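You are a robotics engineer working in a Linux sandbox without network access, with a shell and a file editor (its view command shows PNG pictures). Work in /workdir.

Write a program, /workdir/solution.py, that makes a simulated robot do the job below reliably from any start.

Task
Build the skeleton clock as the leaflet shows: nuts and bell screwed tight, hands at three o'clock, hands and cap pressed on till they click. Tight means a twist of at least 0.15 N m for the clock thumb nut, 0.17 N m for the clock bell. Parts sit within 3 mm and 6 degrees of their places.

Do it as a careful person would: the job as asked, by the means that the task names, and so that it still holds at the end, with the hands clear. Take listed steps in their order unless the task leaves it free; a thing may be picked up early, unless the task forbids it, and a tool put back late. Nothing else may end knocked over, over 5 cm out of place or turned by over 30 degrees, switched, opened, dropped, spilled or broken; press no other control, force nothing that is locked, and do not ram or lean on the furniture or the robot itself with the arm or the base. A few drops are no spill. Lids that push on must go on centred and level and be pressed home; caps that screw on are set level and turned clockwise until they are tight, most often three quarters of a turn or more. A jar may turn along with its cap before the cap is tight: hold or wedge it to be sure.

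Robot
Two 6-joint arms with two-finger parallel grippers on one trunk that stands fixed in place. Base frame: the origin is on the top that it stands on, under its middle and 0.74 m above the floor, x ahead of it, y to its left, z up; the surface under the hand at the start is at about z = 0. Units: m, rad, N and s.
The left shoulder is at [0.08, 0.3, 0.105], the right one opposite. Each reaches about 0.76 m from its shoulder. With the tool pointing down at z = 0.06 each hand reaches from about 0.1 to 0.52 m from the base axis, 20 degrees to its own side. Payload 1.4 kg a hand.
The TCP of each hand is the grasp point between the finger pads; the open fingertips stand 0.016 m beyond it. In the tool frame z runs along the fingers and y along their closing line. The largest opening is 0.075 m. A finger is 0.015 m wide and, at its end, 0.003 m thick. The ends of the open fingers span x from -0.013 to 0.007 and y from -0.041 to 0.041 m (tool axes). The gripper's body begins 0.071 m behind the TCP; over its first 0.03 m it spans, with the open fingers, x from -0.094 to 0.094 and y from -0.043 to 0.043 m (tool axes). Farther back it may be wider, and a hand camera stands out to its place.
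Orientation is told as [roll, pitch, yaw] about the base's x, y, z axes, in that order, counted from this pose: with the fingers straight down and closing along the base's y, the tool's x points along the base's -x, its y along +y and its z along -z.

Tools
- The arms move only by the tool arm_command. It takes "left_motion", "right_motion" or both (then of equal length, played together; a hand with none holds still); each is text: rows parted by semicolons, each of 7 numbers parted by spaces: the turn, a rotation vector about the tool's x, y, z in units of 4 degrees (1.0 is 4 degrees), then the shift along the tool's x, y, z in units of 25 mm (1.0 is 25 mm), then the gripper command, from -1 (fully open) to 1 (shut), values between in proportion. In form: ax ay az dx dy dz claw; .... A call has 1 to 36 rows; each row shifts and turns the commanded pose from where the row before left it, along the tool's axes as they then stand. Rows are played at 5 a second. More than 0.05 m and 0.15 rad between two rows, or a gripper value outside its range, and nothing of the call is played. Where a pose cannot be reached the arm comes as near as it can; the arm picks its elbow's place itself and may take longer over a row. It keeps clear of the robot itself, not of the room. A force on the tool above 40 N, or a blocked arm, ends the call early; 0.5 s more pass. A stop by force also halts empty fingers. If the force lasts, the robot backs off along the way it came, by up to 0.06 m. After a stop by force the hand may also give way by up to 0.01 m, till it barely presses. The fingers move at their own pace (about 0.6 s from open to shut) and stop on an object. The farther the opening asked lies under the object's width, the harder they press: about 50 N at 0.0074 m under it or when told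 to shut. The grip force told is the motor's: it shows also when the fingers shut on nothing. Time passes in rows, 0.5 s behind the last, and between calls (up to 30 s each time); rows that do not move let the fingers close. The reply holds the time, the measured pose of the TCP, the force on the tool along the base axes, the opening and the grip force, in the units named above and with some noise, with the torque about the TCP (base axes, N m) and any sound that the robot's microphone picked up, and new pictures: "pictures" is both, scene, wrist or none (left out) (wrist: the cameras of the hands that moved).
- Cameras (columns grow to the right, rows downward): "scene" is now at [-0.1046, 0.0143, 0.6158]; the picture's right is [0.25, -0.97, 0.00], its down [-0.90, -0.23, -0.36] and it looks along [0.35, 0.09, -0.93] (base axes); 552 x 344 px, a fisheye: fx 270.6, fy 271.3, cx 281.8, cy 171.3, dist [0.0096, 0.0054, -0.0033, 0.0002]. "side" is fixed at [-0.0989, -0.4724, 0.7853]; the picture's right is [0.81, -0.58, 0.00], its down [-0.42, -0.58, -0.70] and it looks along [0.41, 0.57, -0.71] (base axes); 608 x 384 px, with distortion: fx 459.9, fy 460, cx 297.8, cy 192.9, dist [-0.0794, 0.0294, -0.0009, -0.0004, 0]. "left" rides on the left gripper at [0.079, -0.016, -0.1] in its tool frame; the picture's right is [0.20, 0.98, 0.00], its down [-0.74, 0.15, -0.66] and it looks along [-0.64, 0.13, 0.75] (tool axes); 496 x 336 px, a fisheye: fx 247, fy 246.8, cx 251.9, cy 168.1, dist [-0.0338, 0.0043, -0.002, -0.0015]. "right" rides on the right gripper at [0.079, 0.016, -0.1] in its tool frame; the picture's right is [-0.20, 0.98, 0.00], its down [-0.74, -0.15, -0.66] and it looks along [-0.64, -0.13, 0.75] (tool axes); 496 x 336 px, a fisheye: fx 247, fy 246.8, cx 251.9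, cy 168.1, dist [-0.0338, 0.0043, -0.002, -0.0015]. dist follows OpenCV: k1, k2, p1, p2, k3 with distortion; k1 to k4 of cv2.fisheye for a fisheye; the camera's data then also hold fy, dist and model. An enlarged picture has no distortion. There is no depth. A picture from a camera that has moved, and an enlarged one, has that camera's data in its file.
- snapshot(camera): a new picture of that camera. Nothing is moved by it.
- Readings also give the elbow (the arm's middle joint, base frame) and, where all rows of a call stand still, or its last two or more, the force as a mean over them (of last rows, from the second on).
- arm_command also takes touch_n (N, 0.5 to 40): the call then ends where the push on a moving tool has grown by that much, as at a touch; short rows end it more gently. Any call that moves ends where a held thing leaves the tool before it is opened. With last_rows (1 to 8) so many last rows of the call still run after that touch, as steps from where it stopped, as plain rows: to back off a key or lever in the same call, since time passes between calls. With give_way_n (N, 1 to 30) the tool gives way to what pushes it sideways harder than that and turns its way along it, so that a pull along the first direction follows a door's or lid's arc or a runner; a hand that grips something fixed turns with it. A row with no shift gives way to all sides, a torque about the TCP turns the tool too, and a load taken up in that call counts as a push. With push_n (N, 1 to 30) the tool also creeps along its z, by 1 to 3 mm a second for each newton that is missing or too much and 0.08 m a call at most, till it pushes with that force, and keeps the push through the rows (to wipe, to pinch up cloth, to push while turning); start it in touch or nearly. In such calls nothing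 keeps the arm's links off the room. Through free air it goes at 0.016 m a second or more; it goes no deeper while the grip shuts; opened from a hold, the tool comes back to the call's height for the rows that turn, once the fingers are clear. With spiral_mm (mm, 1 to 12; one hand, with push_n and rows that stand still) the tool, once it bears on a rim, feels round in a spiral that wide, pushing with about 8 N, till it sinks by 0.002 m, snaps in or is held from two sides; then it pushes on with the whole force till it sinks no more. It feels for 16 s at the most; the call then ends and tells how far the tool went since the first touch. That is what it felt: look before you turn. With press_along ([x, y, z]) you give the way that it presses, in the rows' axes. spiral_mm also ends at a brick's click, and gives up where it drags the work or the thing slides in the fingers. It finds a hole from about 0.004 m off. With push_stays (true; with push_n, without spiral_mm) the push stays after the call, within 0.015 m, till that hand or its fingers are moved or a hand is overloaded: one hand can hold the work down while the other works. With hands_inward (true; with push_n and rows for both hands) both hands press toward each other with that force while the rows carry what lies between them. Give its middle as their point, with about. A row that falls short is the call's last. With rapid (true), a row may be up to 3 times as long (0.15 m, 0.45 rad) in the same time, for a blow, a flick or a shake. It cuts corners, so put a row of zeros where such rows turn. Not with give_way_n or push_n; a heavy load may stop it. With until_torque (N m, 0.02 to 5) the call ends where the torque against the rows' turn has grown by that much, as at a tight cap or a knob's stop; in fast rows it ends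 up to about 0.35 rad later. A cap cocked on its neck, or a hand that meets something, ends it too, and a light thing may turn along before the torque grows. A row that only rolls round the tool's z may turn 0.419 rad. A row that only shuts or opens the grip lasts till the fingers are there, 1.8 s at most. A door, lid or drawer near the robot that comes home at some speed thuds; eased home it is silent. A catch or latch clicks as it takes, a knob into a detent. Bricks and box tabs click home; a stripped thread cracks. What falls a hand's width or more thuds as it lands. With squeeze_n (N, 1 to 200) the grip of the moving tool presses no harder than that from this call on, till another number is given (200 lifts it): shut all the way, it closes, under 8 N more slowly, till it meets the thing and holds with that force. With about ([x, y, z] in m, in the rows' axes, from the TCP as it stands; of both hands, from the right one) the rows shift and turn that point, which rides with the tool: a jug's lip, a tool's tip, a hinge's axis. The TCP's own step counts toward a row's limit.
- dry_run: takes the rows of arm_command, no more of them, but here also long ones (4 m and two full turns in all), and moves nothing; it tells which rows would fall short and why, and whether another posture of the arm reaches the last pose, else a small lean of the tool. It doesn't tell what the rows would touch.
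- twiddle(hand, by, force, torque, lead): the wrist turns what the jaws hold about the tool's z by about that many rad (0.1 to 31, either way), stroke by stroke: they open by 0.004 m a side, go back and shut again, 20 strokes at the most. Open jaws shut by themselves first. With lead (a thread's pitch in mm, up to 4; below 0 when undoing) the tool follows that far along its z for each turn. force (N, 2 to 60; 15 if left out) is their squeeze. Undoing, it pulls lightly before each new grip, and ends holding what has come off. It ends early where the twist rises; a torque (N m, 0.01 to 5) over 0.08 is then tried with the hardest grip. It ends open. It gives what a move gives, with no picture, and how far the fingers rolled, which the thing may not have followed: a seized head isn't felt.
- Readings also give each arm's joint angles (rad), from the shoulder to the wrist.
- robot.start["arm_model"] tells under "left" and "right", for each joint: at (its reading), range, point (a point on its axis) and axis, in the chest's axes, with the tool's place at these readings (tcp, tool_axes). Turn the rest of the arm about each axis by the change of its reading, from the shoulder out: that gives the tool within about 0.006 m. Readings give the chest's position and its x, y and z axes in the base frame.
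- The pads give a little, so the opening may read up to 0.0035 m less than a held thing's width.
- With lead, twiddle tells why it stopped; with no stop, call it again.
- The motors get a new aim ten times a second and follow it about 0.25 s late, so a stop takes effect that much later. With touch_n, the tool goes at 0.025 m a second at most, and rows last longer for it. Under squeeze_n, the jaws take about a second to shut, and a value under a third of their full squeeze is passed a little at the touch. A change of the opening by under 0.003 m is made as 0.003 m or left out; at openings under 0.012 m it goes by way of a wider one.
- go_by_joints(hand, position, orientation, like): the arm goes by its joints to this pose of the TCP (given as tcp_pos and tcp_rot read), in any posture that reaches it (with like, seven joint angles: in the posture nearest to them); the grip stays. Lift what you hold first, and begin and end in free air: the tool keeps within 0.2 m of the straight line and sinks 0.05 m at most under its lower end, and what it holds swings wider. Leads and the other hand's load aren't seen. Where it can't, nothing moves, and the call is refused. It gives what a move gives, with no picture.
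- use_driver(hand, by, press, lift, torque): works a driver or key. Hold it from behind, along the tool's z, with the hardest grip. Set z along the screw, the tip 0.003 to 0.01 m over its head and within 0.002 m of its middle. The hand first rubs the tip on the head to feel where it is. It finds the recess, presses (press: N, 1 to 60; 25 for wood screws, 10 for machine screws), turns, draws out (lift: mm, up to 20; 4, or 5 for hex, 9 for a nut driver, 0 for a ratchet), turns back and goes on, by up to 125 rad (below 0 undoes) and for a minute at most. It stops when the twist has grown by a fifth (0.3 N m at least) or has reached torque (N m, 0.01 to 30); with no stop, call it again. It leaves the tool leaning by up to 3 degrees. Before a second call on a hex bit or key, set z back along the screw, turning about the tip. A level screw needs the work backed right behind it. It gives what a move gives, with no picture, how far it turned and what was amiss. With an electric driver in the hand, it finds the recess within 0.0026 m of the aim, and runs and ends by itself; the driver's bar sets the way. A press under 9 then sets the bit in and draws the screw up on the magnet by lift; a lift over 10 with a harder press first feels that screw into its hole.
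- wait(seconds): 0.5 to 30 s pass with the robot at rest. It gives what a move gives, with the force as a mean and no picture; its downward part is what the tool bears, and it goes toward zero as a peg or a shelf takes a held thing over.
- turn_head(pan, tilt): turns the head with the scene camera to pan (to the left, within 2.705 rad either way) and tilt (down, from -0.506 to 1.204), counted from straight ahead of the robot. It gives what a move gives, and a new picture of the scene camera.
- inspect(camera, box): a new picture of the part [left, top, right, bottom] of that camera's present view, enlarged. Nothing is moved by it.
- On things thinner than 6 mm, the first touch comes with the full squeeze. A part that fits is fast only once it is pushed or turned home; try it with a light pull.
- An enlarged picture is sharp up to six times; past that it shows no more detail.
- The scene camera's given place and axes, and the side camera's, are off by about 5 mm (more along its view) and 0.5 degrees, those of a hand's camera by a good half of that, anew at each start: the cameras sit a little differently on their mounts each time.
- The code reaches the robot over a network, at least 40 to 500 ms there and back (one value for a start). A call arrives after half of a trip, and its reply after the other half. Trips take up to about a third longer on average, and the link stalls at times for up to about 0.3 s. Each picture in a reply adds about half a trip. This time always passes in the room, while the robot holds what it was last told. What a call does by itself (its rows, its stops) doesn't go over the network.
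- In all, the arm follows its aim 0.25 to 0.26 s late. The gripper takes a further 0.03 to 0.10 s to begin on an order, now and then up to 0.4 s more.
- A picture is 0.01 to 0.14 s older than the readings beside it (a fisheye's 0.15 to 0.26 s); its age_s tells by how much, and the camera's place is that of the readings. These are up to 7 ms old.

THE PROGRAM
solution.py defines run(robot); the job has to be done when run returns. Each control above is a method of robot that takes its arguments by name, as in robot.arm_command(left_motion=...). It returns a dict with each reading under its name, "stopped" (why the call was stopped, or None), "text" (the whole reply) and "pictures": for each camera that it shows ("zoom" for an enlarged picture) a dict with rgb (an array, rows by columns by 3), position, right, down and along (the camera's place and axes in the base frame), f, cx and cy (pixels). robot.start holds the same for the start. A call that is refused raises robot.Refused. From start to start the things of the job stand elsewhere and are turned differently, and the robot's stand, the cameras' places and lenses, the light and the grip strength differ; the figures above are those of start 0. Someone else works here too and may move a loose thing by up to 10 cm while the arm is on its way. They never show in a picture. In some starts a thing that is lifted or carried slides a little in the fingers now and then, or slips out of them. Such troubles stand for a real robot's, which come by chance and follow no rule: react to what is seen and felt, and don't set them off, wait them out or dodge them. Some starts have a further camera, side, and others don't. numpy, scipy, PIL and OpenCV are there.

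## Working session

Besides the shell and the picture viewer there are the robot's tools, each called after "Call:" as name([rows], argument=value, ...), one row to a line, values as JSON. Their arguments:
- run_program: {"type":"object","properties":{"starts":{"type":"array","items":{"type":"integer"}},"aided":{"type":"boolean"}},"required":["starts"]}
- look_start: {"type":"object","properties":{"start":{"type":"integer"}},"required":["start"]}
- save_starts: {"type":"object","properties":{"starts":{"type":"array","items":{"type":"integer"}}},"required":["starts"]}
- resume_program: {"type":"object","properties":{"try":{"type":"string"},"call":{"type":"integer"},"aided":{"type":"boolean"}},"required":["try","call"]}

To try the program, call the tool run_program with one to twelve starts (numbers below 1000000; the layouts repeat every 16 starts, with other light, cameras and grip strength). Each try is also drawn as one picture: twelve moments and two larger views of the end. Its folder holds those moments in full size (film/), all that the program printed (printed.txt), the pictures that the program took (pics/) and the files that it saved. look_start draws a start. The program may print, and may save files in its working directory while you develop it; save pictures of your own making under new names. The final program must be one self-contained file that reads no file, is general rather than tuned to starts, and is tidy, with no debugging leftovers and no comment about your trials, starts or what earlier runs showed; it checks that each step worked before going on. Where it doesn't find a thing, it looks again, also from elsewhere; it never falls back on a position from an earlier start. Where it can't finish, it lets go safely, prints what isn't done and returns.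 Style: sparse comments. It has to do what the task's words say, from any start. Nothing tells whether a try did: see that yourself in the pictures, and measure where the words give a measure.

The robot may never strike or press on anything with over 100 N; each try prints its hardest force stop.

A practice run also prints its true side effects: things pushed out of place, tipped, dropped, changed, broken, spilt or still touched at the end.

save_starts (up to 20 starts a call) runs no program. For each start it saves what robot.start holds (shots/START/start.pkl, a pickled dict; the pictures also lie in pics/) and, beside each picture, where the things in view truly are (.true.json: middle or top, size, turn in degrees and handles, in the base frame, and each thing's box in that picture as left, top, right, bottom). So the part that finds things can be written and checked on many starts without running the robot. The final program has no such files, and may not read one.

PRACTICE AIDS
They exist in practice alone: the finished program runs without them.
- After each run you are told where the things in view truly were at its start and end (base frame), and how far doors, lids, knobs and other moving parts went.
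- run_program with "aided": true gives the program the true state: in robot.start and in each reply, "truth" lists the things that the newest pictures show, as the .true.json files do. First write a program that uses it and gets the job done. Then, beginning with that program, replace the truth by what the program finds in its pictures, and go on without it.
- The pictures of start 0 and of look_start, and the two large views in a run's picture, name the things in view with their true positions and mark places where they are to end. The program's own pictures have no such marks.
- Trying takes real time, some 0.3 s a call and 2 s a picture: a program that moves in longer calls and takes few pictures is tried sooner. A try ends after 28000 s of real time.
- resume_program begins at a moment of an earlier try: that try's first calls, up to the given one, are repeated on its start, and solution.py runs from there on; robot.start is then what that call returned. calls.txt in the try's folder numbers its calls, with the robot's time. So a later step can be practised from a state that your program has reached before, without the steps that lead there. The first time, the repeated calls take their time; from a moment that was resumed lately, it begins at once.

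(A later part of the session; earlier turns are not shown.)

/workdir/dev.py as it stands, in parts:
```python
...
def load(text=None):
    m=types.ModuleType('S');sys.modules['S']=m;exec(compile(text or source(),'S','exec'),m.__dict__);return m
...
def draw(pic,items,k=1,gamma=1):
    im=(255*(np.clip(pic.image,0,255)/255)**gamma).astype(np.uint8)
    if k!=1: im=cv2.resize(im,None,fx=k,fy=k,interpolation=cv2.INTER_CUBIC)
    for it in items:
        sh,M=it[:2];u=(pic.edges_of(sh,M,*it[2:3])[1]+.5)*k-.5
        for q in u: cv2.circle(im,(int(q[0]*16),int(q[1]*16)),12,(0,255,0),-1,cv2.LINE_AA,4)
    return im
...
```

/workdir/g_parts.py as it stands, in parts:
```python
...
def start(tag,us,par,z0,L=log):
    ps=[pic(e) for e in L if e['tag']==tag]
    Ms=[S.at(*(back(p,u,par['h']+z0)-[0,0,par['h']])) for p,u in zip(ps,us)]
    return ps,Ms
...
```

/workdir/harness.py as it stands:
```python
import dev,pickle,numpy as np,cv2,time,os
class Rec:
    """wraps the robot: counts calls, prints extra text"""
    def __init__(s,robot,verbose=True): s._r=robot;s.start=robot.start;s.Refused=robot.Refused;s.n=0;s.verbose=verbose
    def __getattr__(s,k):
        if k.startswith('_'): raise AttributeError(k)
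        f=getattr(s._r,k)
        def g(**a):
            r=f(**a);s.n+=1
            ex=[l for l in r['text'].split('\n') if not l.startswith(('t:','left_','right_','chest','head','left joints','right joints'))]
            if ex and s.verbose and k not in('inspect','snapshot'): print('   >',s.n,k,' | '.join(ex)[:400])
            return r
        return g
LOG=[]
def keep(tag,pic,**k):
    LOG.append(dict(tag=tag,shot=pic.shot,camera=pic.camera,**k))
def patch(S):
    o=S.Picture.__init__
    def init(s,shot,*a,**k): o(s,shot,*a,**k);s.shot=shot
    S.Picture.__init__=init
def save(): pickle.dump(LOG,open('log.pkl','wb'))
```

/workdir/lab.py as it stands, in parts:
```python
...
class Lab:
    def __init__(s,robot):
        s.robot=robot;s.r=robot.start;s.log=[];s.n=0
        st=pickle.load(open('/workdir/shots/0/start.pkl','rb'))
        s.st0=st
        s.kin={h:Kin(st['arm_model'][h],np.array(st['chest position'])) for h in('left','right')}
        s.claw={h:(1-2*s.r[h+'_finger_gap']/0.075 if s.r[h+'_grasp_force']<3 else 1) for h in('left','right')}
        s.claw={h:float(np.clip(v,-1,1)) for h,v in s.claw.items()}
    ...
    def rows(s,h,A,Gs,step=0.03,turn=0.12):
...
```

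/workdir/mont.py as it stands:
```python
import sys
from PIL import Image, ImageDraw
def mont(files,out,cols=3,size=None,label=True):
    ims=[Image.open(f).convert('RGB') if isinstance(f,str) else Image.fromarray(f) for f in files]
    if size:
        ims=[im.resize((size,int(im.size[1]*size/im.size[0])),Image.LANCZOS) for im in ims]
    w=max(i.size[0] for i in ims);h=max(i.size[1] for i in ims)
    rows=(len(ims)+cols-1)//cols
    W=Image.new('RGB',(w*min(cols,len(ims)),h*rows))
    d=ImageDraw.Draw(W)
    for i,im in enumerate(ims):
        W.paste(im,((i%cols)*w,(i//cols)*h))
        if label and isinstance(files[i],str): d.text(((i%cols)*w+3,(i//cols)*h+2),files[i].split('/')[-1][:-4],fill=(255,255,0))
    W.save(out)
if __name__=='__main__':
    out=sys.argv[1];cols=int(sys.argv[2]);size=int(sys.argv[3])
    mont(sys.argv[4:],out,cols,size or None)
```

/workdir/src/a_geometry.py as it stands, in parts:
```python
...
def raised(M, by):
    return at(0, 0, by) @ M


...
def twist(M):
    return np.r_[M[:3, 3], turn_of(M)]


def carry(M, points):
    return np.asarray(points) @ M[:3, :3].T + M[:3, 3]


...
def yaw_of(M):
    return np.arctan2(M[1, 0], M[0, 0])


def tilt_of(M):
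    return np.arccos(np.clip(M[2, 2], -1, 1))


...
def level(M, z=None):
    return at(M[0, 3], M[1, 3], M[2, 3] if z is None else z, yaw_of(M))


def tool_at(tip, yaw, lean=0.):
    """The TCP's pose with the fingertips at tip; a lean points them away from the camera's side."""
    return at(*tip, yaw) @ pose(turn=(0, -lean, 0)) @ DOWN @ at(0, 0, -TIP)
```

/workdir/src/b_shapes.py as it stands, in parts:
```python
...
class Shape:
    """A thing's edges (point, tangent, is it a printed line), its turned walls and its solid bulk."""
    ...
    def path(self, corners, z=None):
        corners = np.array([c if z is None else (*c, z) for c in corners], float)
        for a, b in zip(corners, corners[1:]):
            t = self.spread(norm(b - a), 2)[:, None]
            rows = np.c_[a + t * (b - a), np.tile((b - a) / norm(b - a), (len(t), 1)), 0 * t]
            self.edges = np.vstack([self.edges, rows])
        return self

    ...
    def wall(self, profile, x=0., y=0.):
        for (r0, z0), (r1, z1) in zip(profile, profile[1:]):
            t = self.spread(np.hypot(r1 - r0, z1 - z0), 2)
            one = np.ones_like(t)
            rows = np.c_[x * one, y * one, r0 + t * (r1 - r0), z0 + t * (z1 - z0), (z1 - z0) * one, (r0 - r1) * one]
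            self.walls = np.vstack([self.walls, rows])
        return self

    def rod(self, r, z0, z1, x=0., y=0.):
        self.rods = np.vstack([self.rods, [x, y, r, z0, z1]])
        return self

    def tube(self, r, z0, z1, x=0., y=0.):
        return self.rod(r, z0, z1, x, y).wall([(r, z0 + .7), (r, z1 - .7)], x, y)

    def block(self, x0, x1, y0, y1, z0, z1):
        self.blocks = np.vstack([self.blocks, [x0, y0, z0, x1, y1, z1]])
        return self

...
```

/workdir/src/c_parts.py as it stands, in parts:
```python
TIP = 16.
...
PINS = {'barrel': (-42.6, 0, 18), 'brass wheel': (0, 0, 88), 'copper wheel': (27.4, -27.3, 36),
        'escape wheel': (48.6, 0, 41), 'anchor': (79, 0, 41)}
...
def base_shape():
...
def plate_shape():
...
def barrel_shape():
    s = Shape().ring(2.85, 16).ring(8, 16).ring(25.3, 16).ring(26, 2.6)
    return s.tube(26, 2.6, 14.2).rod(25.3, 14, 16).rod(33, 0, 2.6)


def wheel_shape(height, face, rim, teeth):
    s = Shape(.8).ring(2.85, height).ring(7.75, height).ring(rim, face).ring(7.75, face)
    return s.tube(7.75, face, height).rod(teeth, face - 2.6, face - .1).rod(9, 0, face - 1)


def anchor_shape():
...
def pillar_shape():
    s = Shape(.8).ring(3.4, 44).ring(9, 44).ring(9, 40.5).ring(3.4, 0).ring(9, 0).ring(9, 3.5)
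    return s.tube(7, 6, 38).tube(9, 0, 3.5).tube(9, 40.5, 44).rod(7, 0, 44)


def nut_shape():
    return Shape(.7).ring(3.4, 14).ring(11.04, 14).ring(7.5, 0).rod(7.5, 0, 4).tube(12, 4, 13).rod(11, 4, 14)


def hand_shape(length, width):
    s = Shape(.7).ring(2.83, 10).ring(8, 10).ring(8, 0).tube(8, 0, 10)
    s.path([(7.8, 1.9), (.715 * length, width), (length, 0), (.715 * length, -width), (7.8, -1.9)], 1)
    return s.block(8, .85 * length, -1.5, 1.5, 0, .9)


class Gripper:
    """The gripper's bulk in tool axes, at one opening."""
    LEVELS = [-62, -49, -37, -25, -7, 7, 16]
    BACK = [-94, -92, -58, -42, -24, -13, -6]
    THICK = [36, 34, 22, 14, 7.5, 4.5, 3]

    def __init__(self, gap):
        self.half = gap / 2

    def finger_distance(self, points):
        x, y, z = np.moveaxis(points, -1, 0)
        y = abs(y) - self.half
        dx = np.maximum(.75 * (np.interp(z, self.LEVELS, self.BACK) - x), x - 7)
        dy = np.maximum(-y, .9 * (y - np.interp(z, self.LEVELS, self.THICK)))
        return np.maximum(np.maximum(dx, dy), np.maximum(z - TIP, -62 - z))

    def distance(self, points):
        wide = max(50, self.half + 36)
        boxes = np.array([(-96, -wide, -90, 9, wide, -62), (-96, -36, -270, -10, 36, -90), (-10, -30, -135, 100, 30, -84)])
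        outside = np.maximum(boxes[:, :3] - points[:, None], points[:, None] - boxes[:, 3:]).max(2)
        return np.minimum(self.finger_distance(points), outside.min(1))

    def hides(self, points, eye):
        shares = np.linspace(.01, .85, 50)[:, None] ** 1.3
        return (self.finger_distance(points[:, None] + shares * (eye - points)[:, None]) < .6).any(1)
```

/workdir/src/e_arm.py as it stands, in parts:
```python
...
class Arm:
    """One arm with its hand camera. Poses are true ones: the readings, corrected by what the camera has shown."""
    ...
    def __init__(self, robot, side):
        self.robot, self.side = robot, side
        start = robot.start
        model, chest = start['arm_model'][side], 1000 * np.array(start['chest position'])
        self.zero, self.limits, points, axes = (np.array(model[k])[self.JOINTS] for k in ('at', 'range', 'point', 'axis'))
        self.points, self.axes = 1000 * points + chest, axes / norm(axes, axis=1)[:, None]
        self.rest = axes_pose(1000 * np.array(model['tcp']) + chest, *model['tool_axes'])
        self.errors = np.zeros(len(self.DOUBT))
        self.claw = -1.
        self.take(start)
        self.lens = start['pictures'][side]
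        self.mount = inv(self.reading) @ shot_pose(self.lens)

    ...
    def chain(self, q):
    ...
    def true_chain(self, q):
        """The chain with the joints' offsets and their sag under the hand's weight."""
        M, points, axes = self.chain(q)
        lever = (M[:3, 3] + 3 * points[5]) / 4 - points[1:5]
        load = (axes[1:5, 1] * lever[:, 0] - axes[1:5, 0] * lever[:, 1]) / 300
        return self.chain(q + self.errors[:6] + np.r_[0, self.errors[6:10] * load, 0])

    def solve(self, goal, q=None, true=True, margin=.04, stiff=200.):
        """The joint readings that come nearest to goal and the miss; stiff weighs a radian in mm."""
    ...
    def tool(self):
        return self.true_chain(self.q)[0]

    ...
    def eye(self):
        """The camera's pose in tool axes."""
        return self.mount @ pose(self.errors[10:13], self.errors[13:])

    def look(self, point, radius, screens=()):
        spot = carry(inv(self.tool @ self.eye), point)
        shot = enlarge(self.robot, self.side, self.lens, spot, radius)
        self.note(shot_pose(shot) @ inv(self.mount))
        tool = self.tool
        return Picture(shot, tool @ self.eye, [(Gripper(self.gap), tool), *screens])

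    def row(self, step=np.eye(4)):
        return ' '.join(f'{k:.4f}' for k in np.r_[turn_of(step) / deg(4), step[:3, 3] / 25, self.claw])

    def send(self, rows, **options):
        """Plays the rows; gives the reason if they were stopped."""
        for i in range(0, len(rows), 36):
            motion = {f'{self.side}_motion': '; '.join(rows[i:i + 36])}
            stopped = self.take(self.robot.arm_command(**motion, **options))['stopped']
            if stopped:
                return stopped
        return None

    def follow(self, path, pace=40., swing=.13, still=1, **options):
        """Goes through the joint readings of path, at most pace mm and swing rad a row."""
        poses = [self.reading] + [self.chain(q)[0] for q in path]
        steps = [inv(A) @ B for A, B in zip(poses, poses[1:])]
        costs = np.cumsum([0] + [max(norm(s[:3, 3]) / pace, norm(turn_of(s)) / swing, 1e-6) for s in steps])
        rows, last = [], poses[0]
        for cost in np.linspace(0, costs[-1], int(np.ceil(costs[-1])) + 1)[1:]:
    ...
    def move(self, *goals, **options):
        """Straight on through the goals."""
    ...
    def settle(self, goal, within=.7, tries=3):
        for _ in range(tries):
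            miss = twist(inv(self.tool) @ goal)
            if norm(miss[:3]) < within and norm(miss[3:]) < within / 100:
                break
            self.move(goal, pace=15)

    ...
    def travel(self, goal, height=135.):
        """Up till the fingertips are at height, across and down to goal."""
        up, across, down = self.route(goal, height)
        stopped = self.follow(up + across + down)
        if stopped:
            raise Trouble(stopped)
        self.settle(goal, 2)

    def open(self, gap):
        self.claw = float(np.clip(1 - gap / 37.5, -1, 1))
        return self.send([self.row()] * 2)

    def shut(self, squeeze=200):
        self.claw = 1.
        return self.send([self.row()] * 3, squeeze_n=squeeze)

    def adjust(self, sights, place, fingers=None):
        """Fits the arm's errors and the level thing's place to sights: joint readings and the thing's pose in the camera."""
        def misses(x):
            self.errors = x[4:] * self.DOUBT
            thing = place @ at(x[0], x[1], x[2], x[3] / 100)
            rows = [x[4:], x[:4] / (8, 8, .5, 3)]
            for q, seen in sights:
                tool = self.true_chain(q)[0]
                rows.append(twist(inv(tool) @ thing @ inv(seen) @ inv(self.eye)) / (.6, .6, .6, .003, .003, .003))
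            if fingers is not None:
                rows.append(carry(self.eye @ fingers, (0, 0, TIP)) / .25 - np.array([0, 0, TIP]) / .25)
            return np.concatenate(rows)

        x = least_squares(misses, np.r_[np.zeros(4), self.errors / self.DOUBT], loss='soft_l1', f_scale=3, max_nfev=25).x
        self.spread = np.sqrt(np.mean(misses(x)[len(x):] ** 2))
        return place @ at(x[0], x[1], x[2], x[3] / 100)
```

View /workdir/v/a.png

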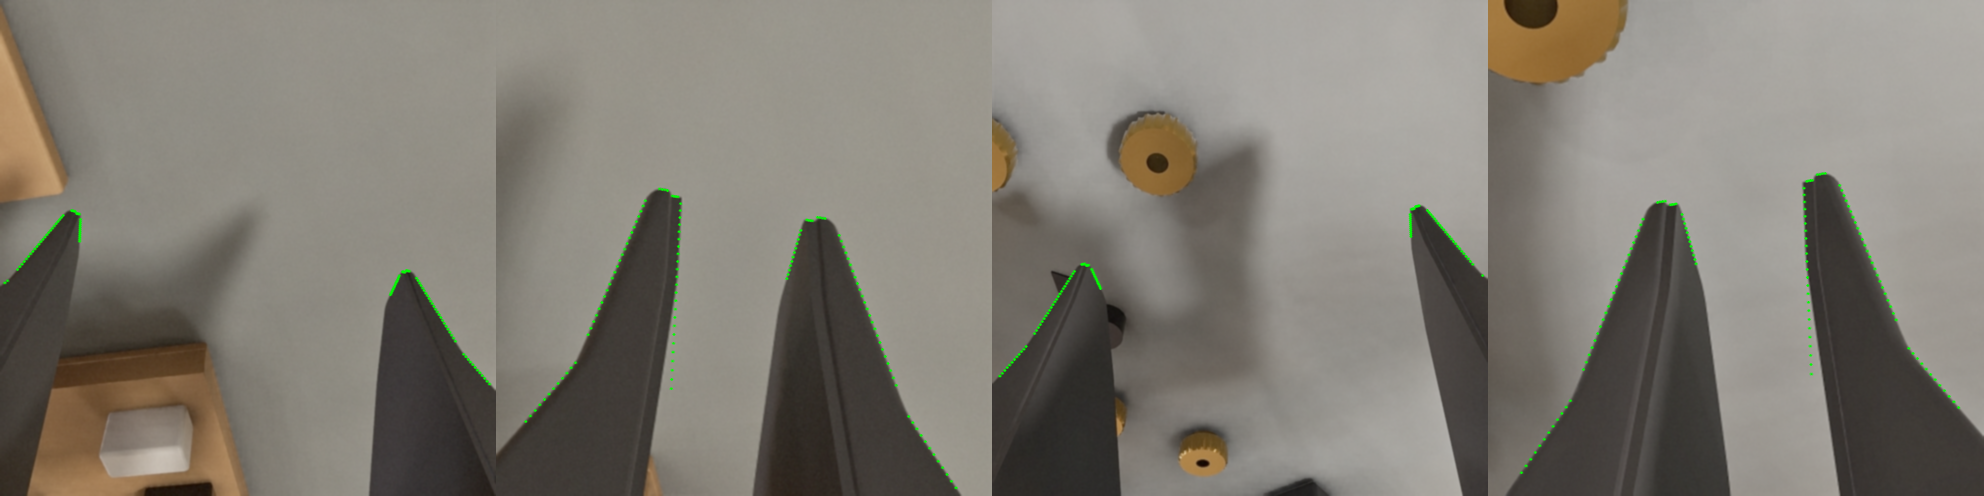

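```bash
cd /workdir
python3 - <<'E'
import re
p='/workdir/src/c_parts.py';s=open(p).read()
s=s.replace('''class Gripper:''','''def bell_shape():
    s = Shape(.8).ring(26.2, 0).wall([(26.2, 0), (25.7, 7), (21.3, 13.6)]).ring(21.1, 14.1).rod(25.4, 0, 7).rod(20.9, 0, 14)
    s.ring(8.05, 19.1).tube(8.05, 19.1, 29).ring(8.5, 32.2).rod(8.2, 29, 32.3).rod(5, 32, 35)
    return s.wall([(8.5, 32.2), (1, 40.2)]).ring(1, 40.2).rod(.9, 32, 40)


def dial_shape():
    s = Shape().ring(3.15, 17).ring(10.45, 17).ring(10.45, 8.1).tube(10.45, 8.1, 17)
    s.ring(48, 8.1).ring(44.44, 8.1, printed=True).rod(48, 6, 8.1)
    for hour in range(12):
        for side in (.55, -.55):
            s.path(carry(at(0, 0, 8.1, hour * np.pi / 6), [(40.2, side, 0), (43.8, side, 0)]))
    return s


def cap_shape():
    a = np.linspace(0, 1.5, 8)
    return Shape(.5).ring(8, 0).tube(8, 0, 6).wall(list(zip(8 * np.cos(a), 6 + 8 * np.sin(a)))).rod(5.5, 0, 11.5)


def fingers_shape(gap):
    s = Shape(.6)
    for k in (1, -1):
        for line in ([(6.2, 3.26, 13.3), (6.2, 7.16, -8.9)], [(6.2, 7.66, -11.9), (6.2, 11.06, -20.4)],
                     [(6.1, .2, 14.65), (6.1, .9, 14.65)], [(6.2, 1.2, 15.3), (6.2, 2.2, 15.3)],
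                     [(5.1, 0, 14.65), (-1.3, 0, 14.65)]):
            s.path([(x, k * (gap / 2 + y), z) for x, y, z in line])
    return s


class Part:
    """A kind of part: its shape, its width where it is gripped and the fingertips' height over its foot there."""

    def __init__(self, name, shape, width, grip, keyed=False):
        self.name, self.shape, self.width, self.grip, self.keyed = name, shape, width, grip, keyed
        self.height = max([*shape.rods[:, 4], *shape.blocks[:, 5]])


BARREL = Part('barrel', barrel_shape(), 52, 5)
BRASS = Part('brass wheel', wheel_shape(34, 20.6, 24.6, 30), 15.5, 23.5)
COPPER = Part('copper wheel', wheel_shape(38, 25.6, 20.7, 26), 15.5, 28)
ESCAPE = Part('escape wheel', wheel_shape(42, 30.5, 14.4, 19.5), 15.5, 33)
ANCHOR = Part('anchor', anchor_shape(), 13.6, 33, keyed=True)
PILLAR = Part('pillar', pillar_shape(), 18, 34)
PLATE = Part('front plate', plate_shape(), 24, -4, keyed=True)
NUT = Part('thumb nut', nut_shape(), 24, 4)
BELL = Part('bell', bell_shape(), 16.5, 22)
DIAL = Part('dial', dial_shape(), 21, 10, keyed=True)
HOUR = Part('hour hand', hand_shape(30, 5.25), 16, 2.5, keyed=True)
MINUTE = Part('minute hand', hand_shape(44, 3.2), 16, 2.5, keyed=True)
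CAP = Part('cap', cap_shape(), 16, 2)


class Gripper:''')
s=s.replace("    return s.block(8, .85 * length, -1.5, 1.5, 0, .9)","    for x in np.arange(9, length, 3):\n        s.rod(1.2, 0, .9, x)\n    return s")
open(p,'w').write(s)
p='/workdir/src/b_shapes.py';s=open(p).read()
s=s.replace('''    def hides(self''','''    def add(self, other, M, edges=False):
        """Takes in the bulk, and if asked the edges, of an upright shape at M."""
        for x, y, r, z0, z1 in other.rods:
            x, y, z = carry(M, (x, y, z0))
            self.rod(r, z, z + z1 - z0, x, y)
        self.blocks = np.vstack([self.blocks, other.blocks + np.tile(M[:3, 3], 2)])
        if edges:
            e = other.edges
            self.edges = np.vstack([self.edges, np.c_[carry(M, e[:, :3]), e[:, 3:6] @ M[:3, :3].T, e[:, 6]]])
        return self

    def skin(self):
        """Points spread over the bulk's top and rim."""
        points = []
        for x, y, r, z0, z1 in self.rods:
            for ring in np.arange(r, 0, -5):
                a = np.linspace(0, 2 * np.pi, int(1.5 * ring) + 5)[1:]
                for z in np.arange(z1, z0, -10) if ring == r else (z1,):
                    points.append(np.c_[x + ring * np.cos(a), y + ring * np.sin(a), z + 0 * a])
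        for x0, y0, _, x1, y1, z in self.blocks:
            x, y = np.meshgrid(np.linspace(x0, x1, int((x1 - x0) / 7) + 2), np.linspace(y0, y1, int((y1 - y0) / 7) + 2))
            points.append(np.c_[x.ravel(), y.ravel(), np.full(x.size, z)])
        return np.vstack(points)

    def hides(self''')
open(p,'w').write(s)
p='/workdir/src/e_arm.py';s=open(p).read()
s=s.replace('''        self.lens = start['pictures'][side]''','''        self.aim = self.reading
        self.lens = start['pictures'][side]''')
s=s.replace('''            if stopped:
                return stopped
        return None

    def follow(self, path, pace=40., swing=.13, still=1, **options):
        """Goes through the joint readings of path, at most pace mm and swing rad a row."""
        poses = [self.reading] + [self.chain(q)[0] for q in path]
''','''            if stopped:
                self.aim = self.reading
                return stopped
        return None

    def follow(self, path, pace=40., swing=.13, still=1, fine=True, **options):
        """Goes through the joint readings of path; a fine move keeps the motors' aim as far ahead as it now is."""
        poses = [self.reading if fine else self.aim] + [self.chain(q)[0] for q in path]
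        self.aim = self.aim @ inv(poses[0]) @ poses[-1]
''')
s=s.replace("self.follow(up + across + down)","self.follow(up + across + down, fine=False)")
s=s.replace('''            if fingers is not None:
                rows.append(carry(self.eye @ fingers, (0, 0, TIP)) / .25 - np.array([0, 0, TIP]) / .25)
''','''            rows.append((carry(self.eye, self.fingertips) - (0, 0, TIP)) / .25)
''').replace("def adjust(self, sights, place, fingers=None)","def adjust(self, sights, place)")
s=s.replace('''    def adjust(''','''    def see_fingers(self):
        """Finds the middle between the open fingertips in the camera's axes."""
        picture = self.look(carry(self.tool, (6, 0, 5)), 50)
        picture.camera, picture.screens = self.eye, []
        fits = [Fit(fingers_shape(self.gap), np.eye(4), [picture], (4, 4, 4, .005, .005, .005), 2, start=at(0, y, z))
                for y in (-3, 0, 3) for z in (-4, 0, 4)]
        best = max(fits, key=lambda fit: fit.score)
        self.fingertips = carry(inv(self.eye) @ best.pose, (0, 0, TIP))
        return best.score

    def adjust(''')
open(p,'w').write(s)
E
cat > exp.py <<'E'
from dev import *
import harness as H
S=None
def setup(robot):
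    global S
    S=load();H.patch(S);return S,H.Rec(robot)
def tw(M): return S.twist(M)*[1,1,1,57.3,57.3,57.3]
def st(A,tag=''): print(f'{A.robot.n:4d} {A.reply["t"]:6.1f}',tag,'tip',S.carry(A.tool,(0,0,16)),'lag',tw(S.inv(A.reading)@A.aim)[:3],'F',A.force,'M',A.torque,'gap',round(A.gap,1),A.reply[A.side+'_grasp_force'],A.reply['stopped'] or '')
def show(name,p,items): cv2.imwrite(f'{len(H.LOG):03d}_{name}.jpg',draw(p,items)[...,::-1]);H.keep(name,p,items=[it[1] for it in items])
def calibrate(L,B):
    base=S.base_shape();sights=[]
    for i,(x,y,z,yaw,lean) in enumerate([(0,0,135,-.6,.1),(0,0,135,.5,0),(-10,20,135,-2.2,0),(30,0,135,-1.4,.45),(-40,0,110,0,-.25),(-10,40,130,-1.5,-.1),(50,10,130,.1,.3),(0,-40,130,.9,.1)]):
        if i==0: print('fingers',L.see_fingers(),S.carry(L.eye,L.fingertips))
        G=S.tool_at([B[0,3]+x,B[1,3]+y,z+10],yaw,lean);G=L.true_chain(L.solve(G,stiff=15.,margin=.08)[0])[0]
        L.travel(G,130);p=L.look(S.carry(B,[10,0,10]),125)
        best=max([S.Fit(base,B,[p],[15,15,15,.08,.08,.08],8 if i<3 else 4,start=B@S.at(*d)) for d in ([(a,b) for a in(-12,0,12) for b in(-8,0,8)] if i<2 else [(0,0)])],key=lambda f:f.score)
        f=S.Fit(base,best.pose,[p],[15,15,15,.08,.08,.08],1)
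        if f.score>.5: sights.append((L.q,S.inv(p.camera)@f.pose));B=L.adjust(sights,B)
    print('cal',tw(B),L.spread,np.degrees(L.errors[:10]),L.errors[10:13],np.degrees(L.errors[13:]))
    return B
def locate(A,part,M,span=9,rad=None,screens=()):
    p=A.look(S.carry(M,(0,0,part.height/2)),rad or max(part.shape.rods[:,2].max(initial=0),part.height/2,np.abs(part.shape.edges[:,:2]).max())+span+6,screens)
    D=[6,6,2,.02,.02,.1 if part.keyed else 1e-4];g=np.arange(-span,span+.1,3)
    f=max([S.Fit(part.shape,M,[p],D,2,start=S.at(a,b)@M) for a in g for b in g],key=lambda f:f.score)
    print('  locate',part.name,round(f.score,2),tw(f.pose));show('loc',p,[(part.shape,f.pose)]);return f.pose
def pick(A,part,M,yaw,lean,span=9):
    g=S.at(0,0,0,-S.yaw_of(M))@S.tool_at((0,0,part.grip),yaw,lean);top=part.height-part.grip
    A.open(min(75,part.width+14));A.travel(S.raised(M@g,top+30));M=locate(A,part,M,span)
    if S.tilt_of(M)<.05: M=S.level(M)
    A.settle(S.raised(M@g,top+5));M=locate(A,part,M,0)
    if S.tilt_of(M)<.05: M=S.level(M)
    A.settle(S.raised(M@g,top+5));A.move(M@g,pace=10);A.settle(M@g);st(A,'down')
    hold=S.inv(A.tool)@M;A.shut();st(A,'shut');hold[1,3]=0;A.move(S.raised(A.tool,25),pace=15);st(A,'lift')
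    return inhand(A,part,hold,2)
def inhand(A,part,hold,reach=1):
    p=A.look(S.carry(A.tool@hold,(0,0,part.height*.6)),max(part.height/2,np.abs(part.shape.edges[:,:2]).max())+5)
    f=S.Fit(part.shape,A.tool@hold,[p],[2,2,2,.04,.04,.05 if part.keyed else 1e-4],reach);h=S.inv(A.tool)@f.pose
    print('  inhand',round(f.score,2),f.count,'change',tw(S.inv(hold)@h),'top in tool',S.carry(h,(0,0,part.height)));show('inh',p,[(part.shape,f.pose)]);return h
def basefit(A,clock,B,part,hold,P):
    sc=[(part.shape,A.tool@hold)] if part else [];p=A.look(P,85,sc)
    f=S.Fit(clock,B,[p],[3,3,3,.015,.015,.015],2);show('base',p,[(clock,f.pose)]);print('  base',round(f.score,2),f.count,tw(S.inv(B)@f.pose));return f.pose
def align(A,clock,B,part,hold,seat,h,n=4):
    for i in range(n):
        hold=inhand(A,part,hold);B2=basefit(A,clock,B,part,hold,S.carry(B@seat,(0,0,h/2)))
        want=S.raised(B2@seat,h);e=tw(S.inv(want)@A.tool@hold);print('  err',e)
        if S.norm(e[:2])<.35 and S.norm(e[3:5])<.5 and abs(e[2])<1.5 and abs(e[5])<.7: break
        A.move(want@S.inv(hold),pace=10,still=2)
    return B2,hold
def seat_for(B,hold,u,v,z,yaw):
    s=S.at(u,v,z);G=B@s@S.inv(hold);return s@S.at(0,0,0,yaw-np.arctan2(-G[0,1],G[1,1]))
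E
cat > solution.py <<'E'
import sys; sys.path.insert(0,'/workdir')
from exp import *
def run(robot):
    S,robot=setup(robot);L=S.Arm(robot,'left')
    try:
        r=robot.dry_run(left_motion='; '.join(['0 0 0 0 0 -0.1 -1']*12))
        print(L.q,[L.solve(L.reading@S.at(0,0,-2.5*i),L.q,true=False,margin=-.3)[0][3].round(3) for i in range(1,13)])
        B=calibrate(L,S.at(286,130,S.DECK));clock=S.base_shape()
        pickle.dump((B,L.errors,L.fingertips,L.mount),open('cal.pkl','wb'));print('calls',robot.n)
        for part,M,yaw,lean,yaw2 in((S.BARREL,S.at(433,533,0),.5,.15,-2.4),(S.BRASS,S.at(451,261,0),0,.15,-.6)):
            hold=pick(L,part,M,yaw,lean)
            u,v,top=S.PINS[part.name];seat=seat_for(B,hold,u,v,0,yaw2)
            L.travel(S.raised(B@seat,top+8)@S.inv(hold),125+part.grip);st(L,'over')
            B2,hold=align(L,clock,B,part,hold,seat,top+3)
            for i in range(3):
                L.move(S.raised(L.tool,-3),pace=3,still=2);st(L,'z %.1f'%(S.inv(B2@seat)@L.tool@hold)[2,3])
            hold=inhand(L,part,hold)
            z=(S.inv(B2@seat)@L.tool@hold)[2,3]
            L.move(S.raised(L.tool,-z-3),pace=4,still=2,touch_n=15);st(L,'z %.1f'%(S.inv(B2@seat)@L.tool@hold)[2,3])
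            hold=inhand(L,part,hold);B2=basefit(L,clock,B,part,hold,S.carry(B@seat,(0,0,0)));print('  at',tw(S.inv(B2@seat)@L.tool@hold))
            L.open(part.width+8);st(L,'open');L.move(S.raised(L.tool,30));st(L,'up')
            M=locate(L,part,B@seat,0);B2=basefit(L,clock,B,None,None,S.carry(B@seat,(0,0,0)));print('  final',tw(S.inv(B2@seat)@M))
            clock.add(part.shape,S.at(u,v))
    finally: H.save()
E
```

```text
(no output)
```

Call:
run_program(starts=[0])

```text
start 0: the program ran to its end; ended at 161 s after 107 calls; force stops 0; side effects: none; picture: runs/012_start0/film.png
truly, at the start (base frame, m): spring barrel middle [0.433, 0.533, 0.008], turned -98.0 degrees; large brass wheel middle [0.451, 0.261, 0.017], turned -78.0 degrees; copper wheel middle [0.313, 0.51, 0.019], turned 5.0 degrees; steel escape wheel middle [0.487, 0.342, 0.021], turned 39.0 degrees; blue anchor middle [0.357, 0.374, 0.031], turned -57.0 degrees; clock pillar middle [0.568, 0.379, 0.022], turned -91.0 degrees; clock pillar middle [0.123, 0.189, 0.022], turned -168.0 degrees; clock pillar middle [0.301, 0.44, 0.032], turned 16.0 degrees; clock pillar middle [0.325, 0.243, 0.022], turned 53.0 degrees; front plate middle [0.399, -0.049, 0.014], turned -88.0 degrees; enamel clock face middle [0.44, -0.238, 0.015], turned -83.0 degrees; clock thumb nut middle [0.234, -0.008, 0.007], turned -46.0 degrees; clock thumb nut middle [0.255, -0.058, 0.007], turned -97.0 degrees; clock thumb nut middle [0.149, -0.14, 0.007], turned 91.0 degrees; clock thumb nut middle [0.196, -0.174, 0.007], turned 27.0 degrees; short hour hand middle [0.217, -0.106, 0.005], turned -90.0 degrees
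truly, at the end (base frame, m): spring barrel middle [0.253, 0.129, 0.033], turned 110.0 degrees; large brass wheel middle [0.32, 0.115, 0.042], turned -113.0 degrees; copper wheel middle [0.313, 0.51, 0.019], turned 5.0 degrees; steel escape wheel middle [0.487, 0.342, 0.021], turned 39.0 degrees; blue anchor middle [0.357, 0.374, 0.031], turned -57.0 degrees; clock pillar middle [0.568, 0.379, 0.022], turned -91.0 degrees; clock pillar middle [0.123, 0.189, 0.022], turned -168.0 degrees; clock pillar middle [0.301, 0.44, 0.032], turned 16.0 degrees; clock pillar middle [0.325, 0.243, 0.022], turned 53.0 degrees; front plate middle [0.399, -0.049, 0.014], turned -88.0 degrees; enamel clock face middle [0.44, -0.238, 0.015], turned -83.0 degrees; clock thumb nut middle [0.234, -0.008, 0.007], turned -46.0 degrees; clock thumb nut middle [0.255, -0.058, 0.007], turned -97.0 degrees; clock thumb nut middle [0.149, -0.14, 0.007], turned 91.0 degrees; clock thumb nut middle [0.196, -0.174, 0.007], turned 27.0 degrees; short hour hand middle [0.217, -0.106, 0.005], turned -90.0 degrees
 change [-0.65  1.22  2.47  1.45 -1.85  0.  ] top in tool [0.86 0.32 2.65]
  84  135.8 over tip [285.99 126.11 141.52] lag [-1.8  -0.98  1.46] F [ 5.  -3.9  3.4] M [0.05 0.01 0.07] gap 14.4 50.5 
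  inhand 0.21 184 change [ 0.88 -0.04  0.05 -0.28 -1.86  0.  ] top in tool [1.08 0.45 2.58]
  base 0.84 520 [ 0.79 -0.24  0.2  -0.27 -0.05  0.15]
  err [ 1.23  0.14  5.03 -0.11 -2.11 -0.33]
  inhand 0.22 183 change [ 0.53 -0.03 -0.51 -0.29 -0.53 -0.  ] top in tool [0.91 0.61 3.11]
  base 0.84 511 [ 0.19 -0.69 -0.52 -0.22 -0.08  0.03]
  err [ 2.53 -0.02  0.16 -0.39 -1.55 -0.35]
  inhand 0.24 183 change [ 0.06 -0.03 -0.04 -0.09 -0.06 -0.  ] top in tool [0.89 0.62 3.15]
  base 0.83 501 [-0.16 -0.81 -0.4  -0.15 -0.08 -0.07]
  err [ 0.77 -0.77 -0.29 -0.47  0.16 -0.08]
  inhand 0.23 183 change [ 0.46 -0.08 -0.04 -0.16 -0.78  0.  ] top in tool [0.89 0.63 3.2 ]
  base 0.86 500 [ 0.15 -0.15 -0.33 -0.09 -0.07  0.03]
  err [ 1.26 -0.9  -0.29 -0.63 -0.67 -0.08]
  97  149.1 z 89.8 tip [282.88 127.17 135.04] lag [-0.81  0.6   2.55] F [0.41 0.1  1.8 ] M [-0.05  0.09 -0.04] gap 14.4 50.2 
  98  150.6 z 86.1 tip [283.25 127.15 131.32] lag [-0.56  0.47  1.81] F [-0.41  0.46  1.73] M [ 0.    0.07 -0.01] gap 14.4 49.7 
  99  152.1 z 82.9 tip [283.09 127.29 128.04] lag [-0.79  0.47  1.53] F [ 0.53 -0.84  1.83] M [ 0.01  0.08 -0.05] gap 14.4 50.1 
  inhand 0.23 183 change [-0.19  0.07  0.59  0.58 -0.05 -0.  ] top in tool [1.07 0.35 2.59]
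   > 101 arm_command stopped in row 5 (left hand): the force on the tool changed by as much as was asked; the commanded pose now lies on the row's line, as far along as the tool got
 101  154.7 z 76.5 tip [282.23 127.75 121.09] lag [-0.  0.  0.] F [-5.8  4.1 -2.4] M [-0.04 -0.01 -0.01] gap 14.3 50.0 stopped in row 5 (left hand): the force on the tool changed by as much as was asked; the commanded pose now lies on the row's line, as far along as the tool got
  inhand 0.26 180 change [ 0.94  0.25 -0.46  0.27  0.17  0.  ] top in tool [0.06 0.44 3.12]
  base 0.86 407 [ 0.38 -0.98 -0.7  -0.08 -0.06  0.27]
  at [-2.55  0.84 76.21  0.98  0.16 -0.16]
 104  157.7 open tip [283.82 126.07 121.21] lag [ 2.27  0.51 -0.17] F [-4.67  4.08 -3.16] M [-0.08 -0.01 -0.09] gap 23.2 0.1 
 105  159.0 up tip [285.1  126.86 152.52] lag [ 3.03 -0.89  1.11] F [-5.1  3.6 -4.3] M [-0.09 -0.05 -0.04] gap 23.2 0.1 
  locate brass wheel 0.16 [283.32 127.87  24.13   0.05  -0.07 -34.5 ]
  base 0.75 789 [ 0.78 -0.99 -0.14 -0.15 -0.15  0.22]
  final [-1.    0.08  0.03  0.11  0.16 -0.22]
```

```bash
cd /workdir/runs/012_start0; head -62 printed.txt | cut -c1-230; ls *.jpg | tr '\n' ' '
```

```text
   > 1 dry_run every row is in reach
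[0.01 0.43 1.33 1.37 1.56 0.01] [np.float64(1.382), np.float64(1.393), np.float64(1.403), np.float64(1.413), np.float64(1.424), np.float64(1.434), np.float64(1.444), np.float64(1.455), np.float64(1.466), np.float64(1.476), np.floa
fingers 0.940991885668186 [-1.71 -0.38 16.87]
cal [283.34 128.24  24.24   0.     0.    -0.59] 0.9439726015636688 [-0.01  0.29  0.5   2.14 -0.75 -0.03 -0.09  0.33  1.52  0.38] [ 0.62 -0.33 -1.5 ] [ 0.02 -0.04  0.11]
calls 21
  locate barrel 0.67 [423.14 532.86  -0.57   0.82   0.25  -0.  ]
  locate barrel 0.59 [421.17 533.81  -1.89  -0.41   1.58   0.  ]
  36   65.3 down tip [421.74 533.93   2.16] lag [-2.14  0.56 -0.63] F [-4.  -2.4 -1.8] M [-0.04 -0.03 -0.07] gap 65.9 0.1 
  37   67.1 shut tip [423.98 535.39   3.73] lag [0.74 0.36 0.39] F [-3.89 -2.51 -0.1 ] M [-0.04  0.01 -0.05] gap 50.5 50.3 
  38   68.6 lift tip [424.26 535.04  24.67] lag [-0.01  0.76 -3.68] F [-1.6 -0.8 -4.2] M [ 0.05 -0.08 -0.05] gap 50.5 49.7 
  inhand 0.58 220 change [ 0.75  0.51 -1.1   0.14  0.09 -0.  ] top in tool [-2.03  0.03  5.35]
  41   77.2 over tip [241.45 128.5   54.58] lag [-1.74  2.51 -0.2 ] F [-3.4  4.5 -3.4] M [ 0.03 -0.03  0.05] gap 50.5 50.0 
  inhand 0.58 219 change [-0.05  0.01  0.07  0.02  0.01 -0.  ] top in tool [-2.    0.05  5.27]
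  base 0.83 505 [-1.66 -0.65  0.57 -0.33  0.1  -0.27]
  err [-2.26  0.47  3.77 -0.2   0.17  0.26]
  inhand 0.59 219 change [-0.02 -0.02  0.02 -0.02  0.01  0.  ] top in tool [-1.98  0.05  5.24]
  base 0.82 516 [-1.39 -0.06  0.66 -0.38  0.07 -0.21]
  err [ 0.58  0.55 -0.77  0.03  0.08 -0.12]
  inhand 0.6 219 change [ 0.08  0.04 -0.08  0.02 -0.06 -0.  ] top in tool [-2.05  0.05  5.33]
  base 0.84 509 [-1.08  0.33  0.66 -0.39  0.08 -0.09]
  err [ 0.52  0.94 -0.54  0.12  0.06 -0.27]
  inhand 0.6 219 change [-0.1  -0.04  0.09 -0.    0.08 -0.  ] top in tool [-1.97  0.05  5.22]
  base 0.83 503 [-0.96  1.2   0.6  -0.32  0.23  0.01]
  err [-0.87  2.28  1.56  0.21  0.   -0.03]
  54   90.7 z 18.2 tip [238.54 129.91  48.3 ] lag [-0.22  0.87  0.29] F [ 0.16 -1.26  0.47] M [ 0.08 -0.04  0.02] gap 50.5 49.5 
  55   92.4 z 16.3 tip [238.74 129.42  46.38] lag [0.13 0.38 1.34] F [-0.35 -0.29  1.29] M [0.06 0.02 0.01] gap 50.5 49.6 
  56   94.2 z 13.8 tip [239.12 129.32  43.87] lag [-0.01  0.07  1.87] F [-0.84 -0.22  1.21] M [ 0.06 -0.02  0.05] gap 50.4 49.5 
  inhand 0.55 219 change [ 0.07  0.03 -0.06  0.02 -0.06  0.  ] top in tool [-2.02  0.05  5.3 ]
  58   97.2 z -2.0 tip [238.1  129.61  28.09] lag [0.75 0.95 2.83] F [ 1.68 -2.59 10.29] M [0.43 0.38 0.01] gap 50.4 50.4 
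  inhand 0.57 219 change [-0.09  0.02  0.02 -0.09  0.42 -0.  ] top in tool [-2.07  0.08  5.28]
  base 0.8 515 [-1.67  1.13  0.27 -0.26  0.13 -0.01]
  at [ 0.92  0.1  -1.17  0.03  0.05 -0.1 ]
  61  100.1 open tip [236.49 130.95  28.2 ] lag [1.12 2.93 2.84] F [-0.76  0.86  9.63] M [-0.07 -0.04 -0.02] gap 60.3 0.1 
  62  101.4 up tip [240.44 127.99  54.51] lag [-0.42 -2.08 -0.73] F [ 0.1 -0.7 -3.5] M [ 0.01 -0.03  0.01] gap 60.3 0.1 
  locate barrel 0.58 [ 239.75  128.76   23.96    0.09   -0.17 -166.07]
  base 0.71 630 [-1.18  0.7   0.77 -0.26  0.1  -0.01]
  final [-0.03  0.65 -1.14 -0.1   0.21  0.01]
  locate brass wheel 0.31 [454.24 267.19  -1.15  -1.21   0.44  -0.  ]
  locate brass wheel 0.22 [453.38 266.87  -2.04  -0.34  -0.27  -0.  ]
  79  127.6 down tip [454.53 266.49  21.34] lag [-0.42  1.23  0.68] F [-7.9  0.7 -1.5] M [-0.01  0.   -0.05] gap 29.4 0.1 
  80  129.3 shut tip [455.95 266.77  21.94] lag [1.07 0.93 0.97] F [-8.66  0.71 -0.33] M [ 0.01 -0.05  0.02] gap 14.8 50.3 
  81  130.9 lift tip [455.5  266.69  43.46] lag [-0.07  1.1  -2.42] F [-1.1  0.6 -4. ] M [-0.01 -0.01  0.02] gap 14.4 49.9 
  inhand 0.27 184 change [-0.65  1.22  2.47  1.45 -1.85  0.  ] top in tool [0.86 0.32 2.65]
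  84  135.8 over tip [285.99 126.11 141.52] lag [-1.8  -0.98  1.46] F [ 5.  -3.9  3.4] M [0.05 0.01 0.07] gap 14.4 50.5 
  inhand 0.21 184 change [ 0.88 -0.04  0.05 -0.28 -1.86  0.  ] top in tool [1.08 0.45 2.58]
  base 0.84 520 [ 0.79 -0.24  0.2  -0.27 -0.05  0.15]
  err [ 1.23  0.14  5.03 -0.11 -2.11 -0.33]
  inhand 0.22 183 change [ 0.53 -0.03 -0.51 -0.29 -0.53 -0.  ] top in tool [0.91 0.61 3.11]
  base 0.84 511 [ 0.19 -0.69 -0.52 -0.22 -0.08  0.03]
  err [ 2.53 -0.02  0.16 -0.39 -1.55 -0.35]
  inhand 0.24 183 change [ 0.06 -0.03 -0.04 -0.09 -0.06 -0.  ] top in tool [0.89 0.62 3.15]
  base 0.83 501 [-0.16 -0.81 -0.4  -0.15 -0.08 -0.07]
  err [ 0.77 -0.77 -0.29 -0.47  0.16 -0.08]
  inhand 0.23 183 change [ 0.46 -0.08 -0.04 -0.16 -0.78  0.  ] top in tool [0.89 0.63 3.2 ]
  base 0.86 500 [ 0.15 -0.15 -0.33 -0.09 -0.07  0.03]
  err [ 1.26 -0.9  -0.29 -0.63 -0.67 -0.08]
  97  149.1 z 89.8 tip [282.88 127.17 135.04] lag [-0.81  0.6   2.55] F [0.41 0.1  1.8 ] M [-0.05  0.09 -0.04] gap 14.4 50.2 
  98  150.6 z 86.1 tip [283.25 127.15 131.32] lag [-0.56  0.47  1.81] F [-0.41  0.46  1.73] M [ 0.    0.07 -0.01] gap 14.4 49.7 
  99  152.1 z 82.9 tip [283.09 127.29 128.04] lag [-0.79  0.47  1.53] F [ 0.53 -0.84  1.83] M [ 0.01  0.08 -0.05] gap 14.4 50.1 
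  inhand 0.23 183 change [-0.19  0.07  0.59  0.58 -0.05 -0.  ] top in tool [1.07 0.35 2.59]
   > 101 arm_command stopped in row 5 (left hand): the force on the tool changed by as much as was asked; the commanded pose now lies on the row's line, as far along as the tool got
 101  154.7 z 76.5 tip [282.23 127.75 121.09] lag [-0.  0.  0.] F [-5.8  4.1 -2.4] M [-0.04 -0.01 -0.01] gap 14.3 50.0 stopped in row 5 (left hand): the force on the tool changed by as much as was asked; the commanded pose now lie
000_loc.jpg 001_loc.jpg 002_inh.jpg 003_inh.jpg 004_base.jpg 005_inh.jpg 006_base.jpg 007_inh.jpg 008_base.jpg 009_inh.jpg 010_base.jpg 011_inh.jpg 012_inh.jpg 013_base.jpg 014_loc.jpg 015_base.jpg 016_loc.jpg 017_loc.jpg 018_inh.jpg 019_inh.jpg 020_base.jpg 021_inh.jpg 022_base.jpg 023_inh.jpg 024_base.jpg 025_inh.jpg 026_base.jpg 027_inh.jpg 028_inh.jpg 029_base.jpg 030_loc.jpg 031_base.jpg 
```

```bash
cd /workdir/runs/012_start0; python3 ../../mont.py ../../v/a.png 4 400 00[0135]*.jpg 004* 014* 01[679]*.jpg 020* 028* 030*
```

```text
(no output)
```

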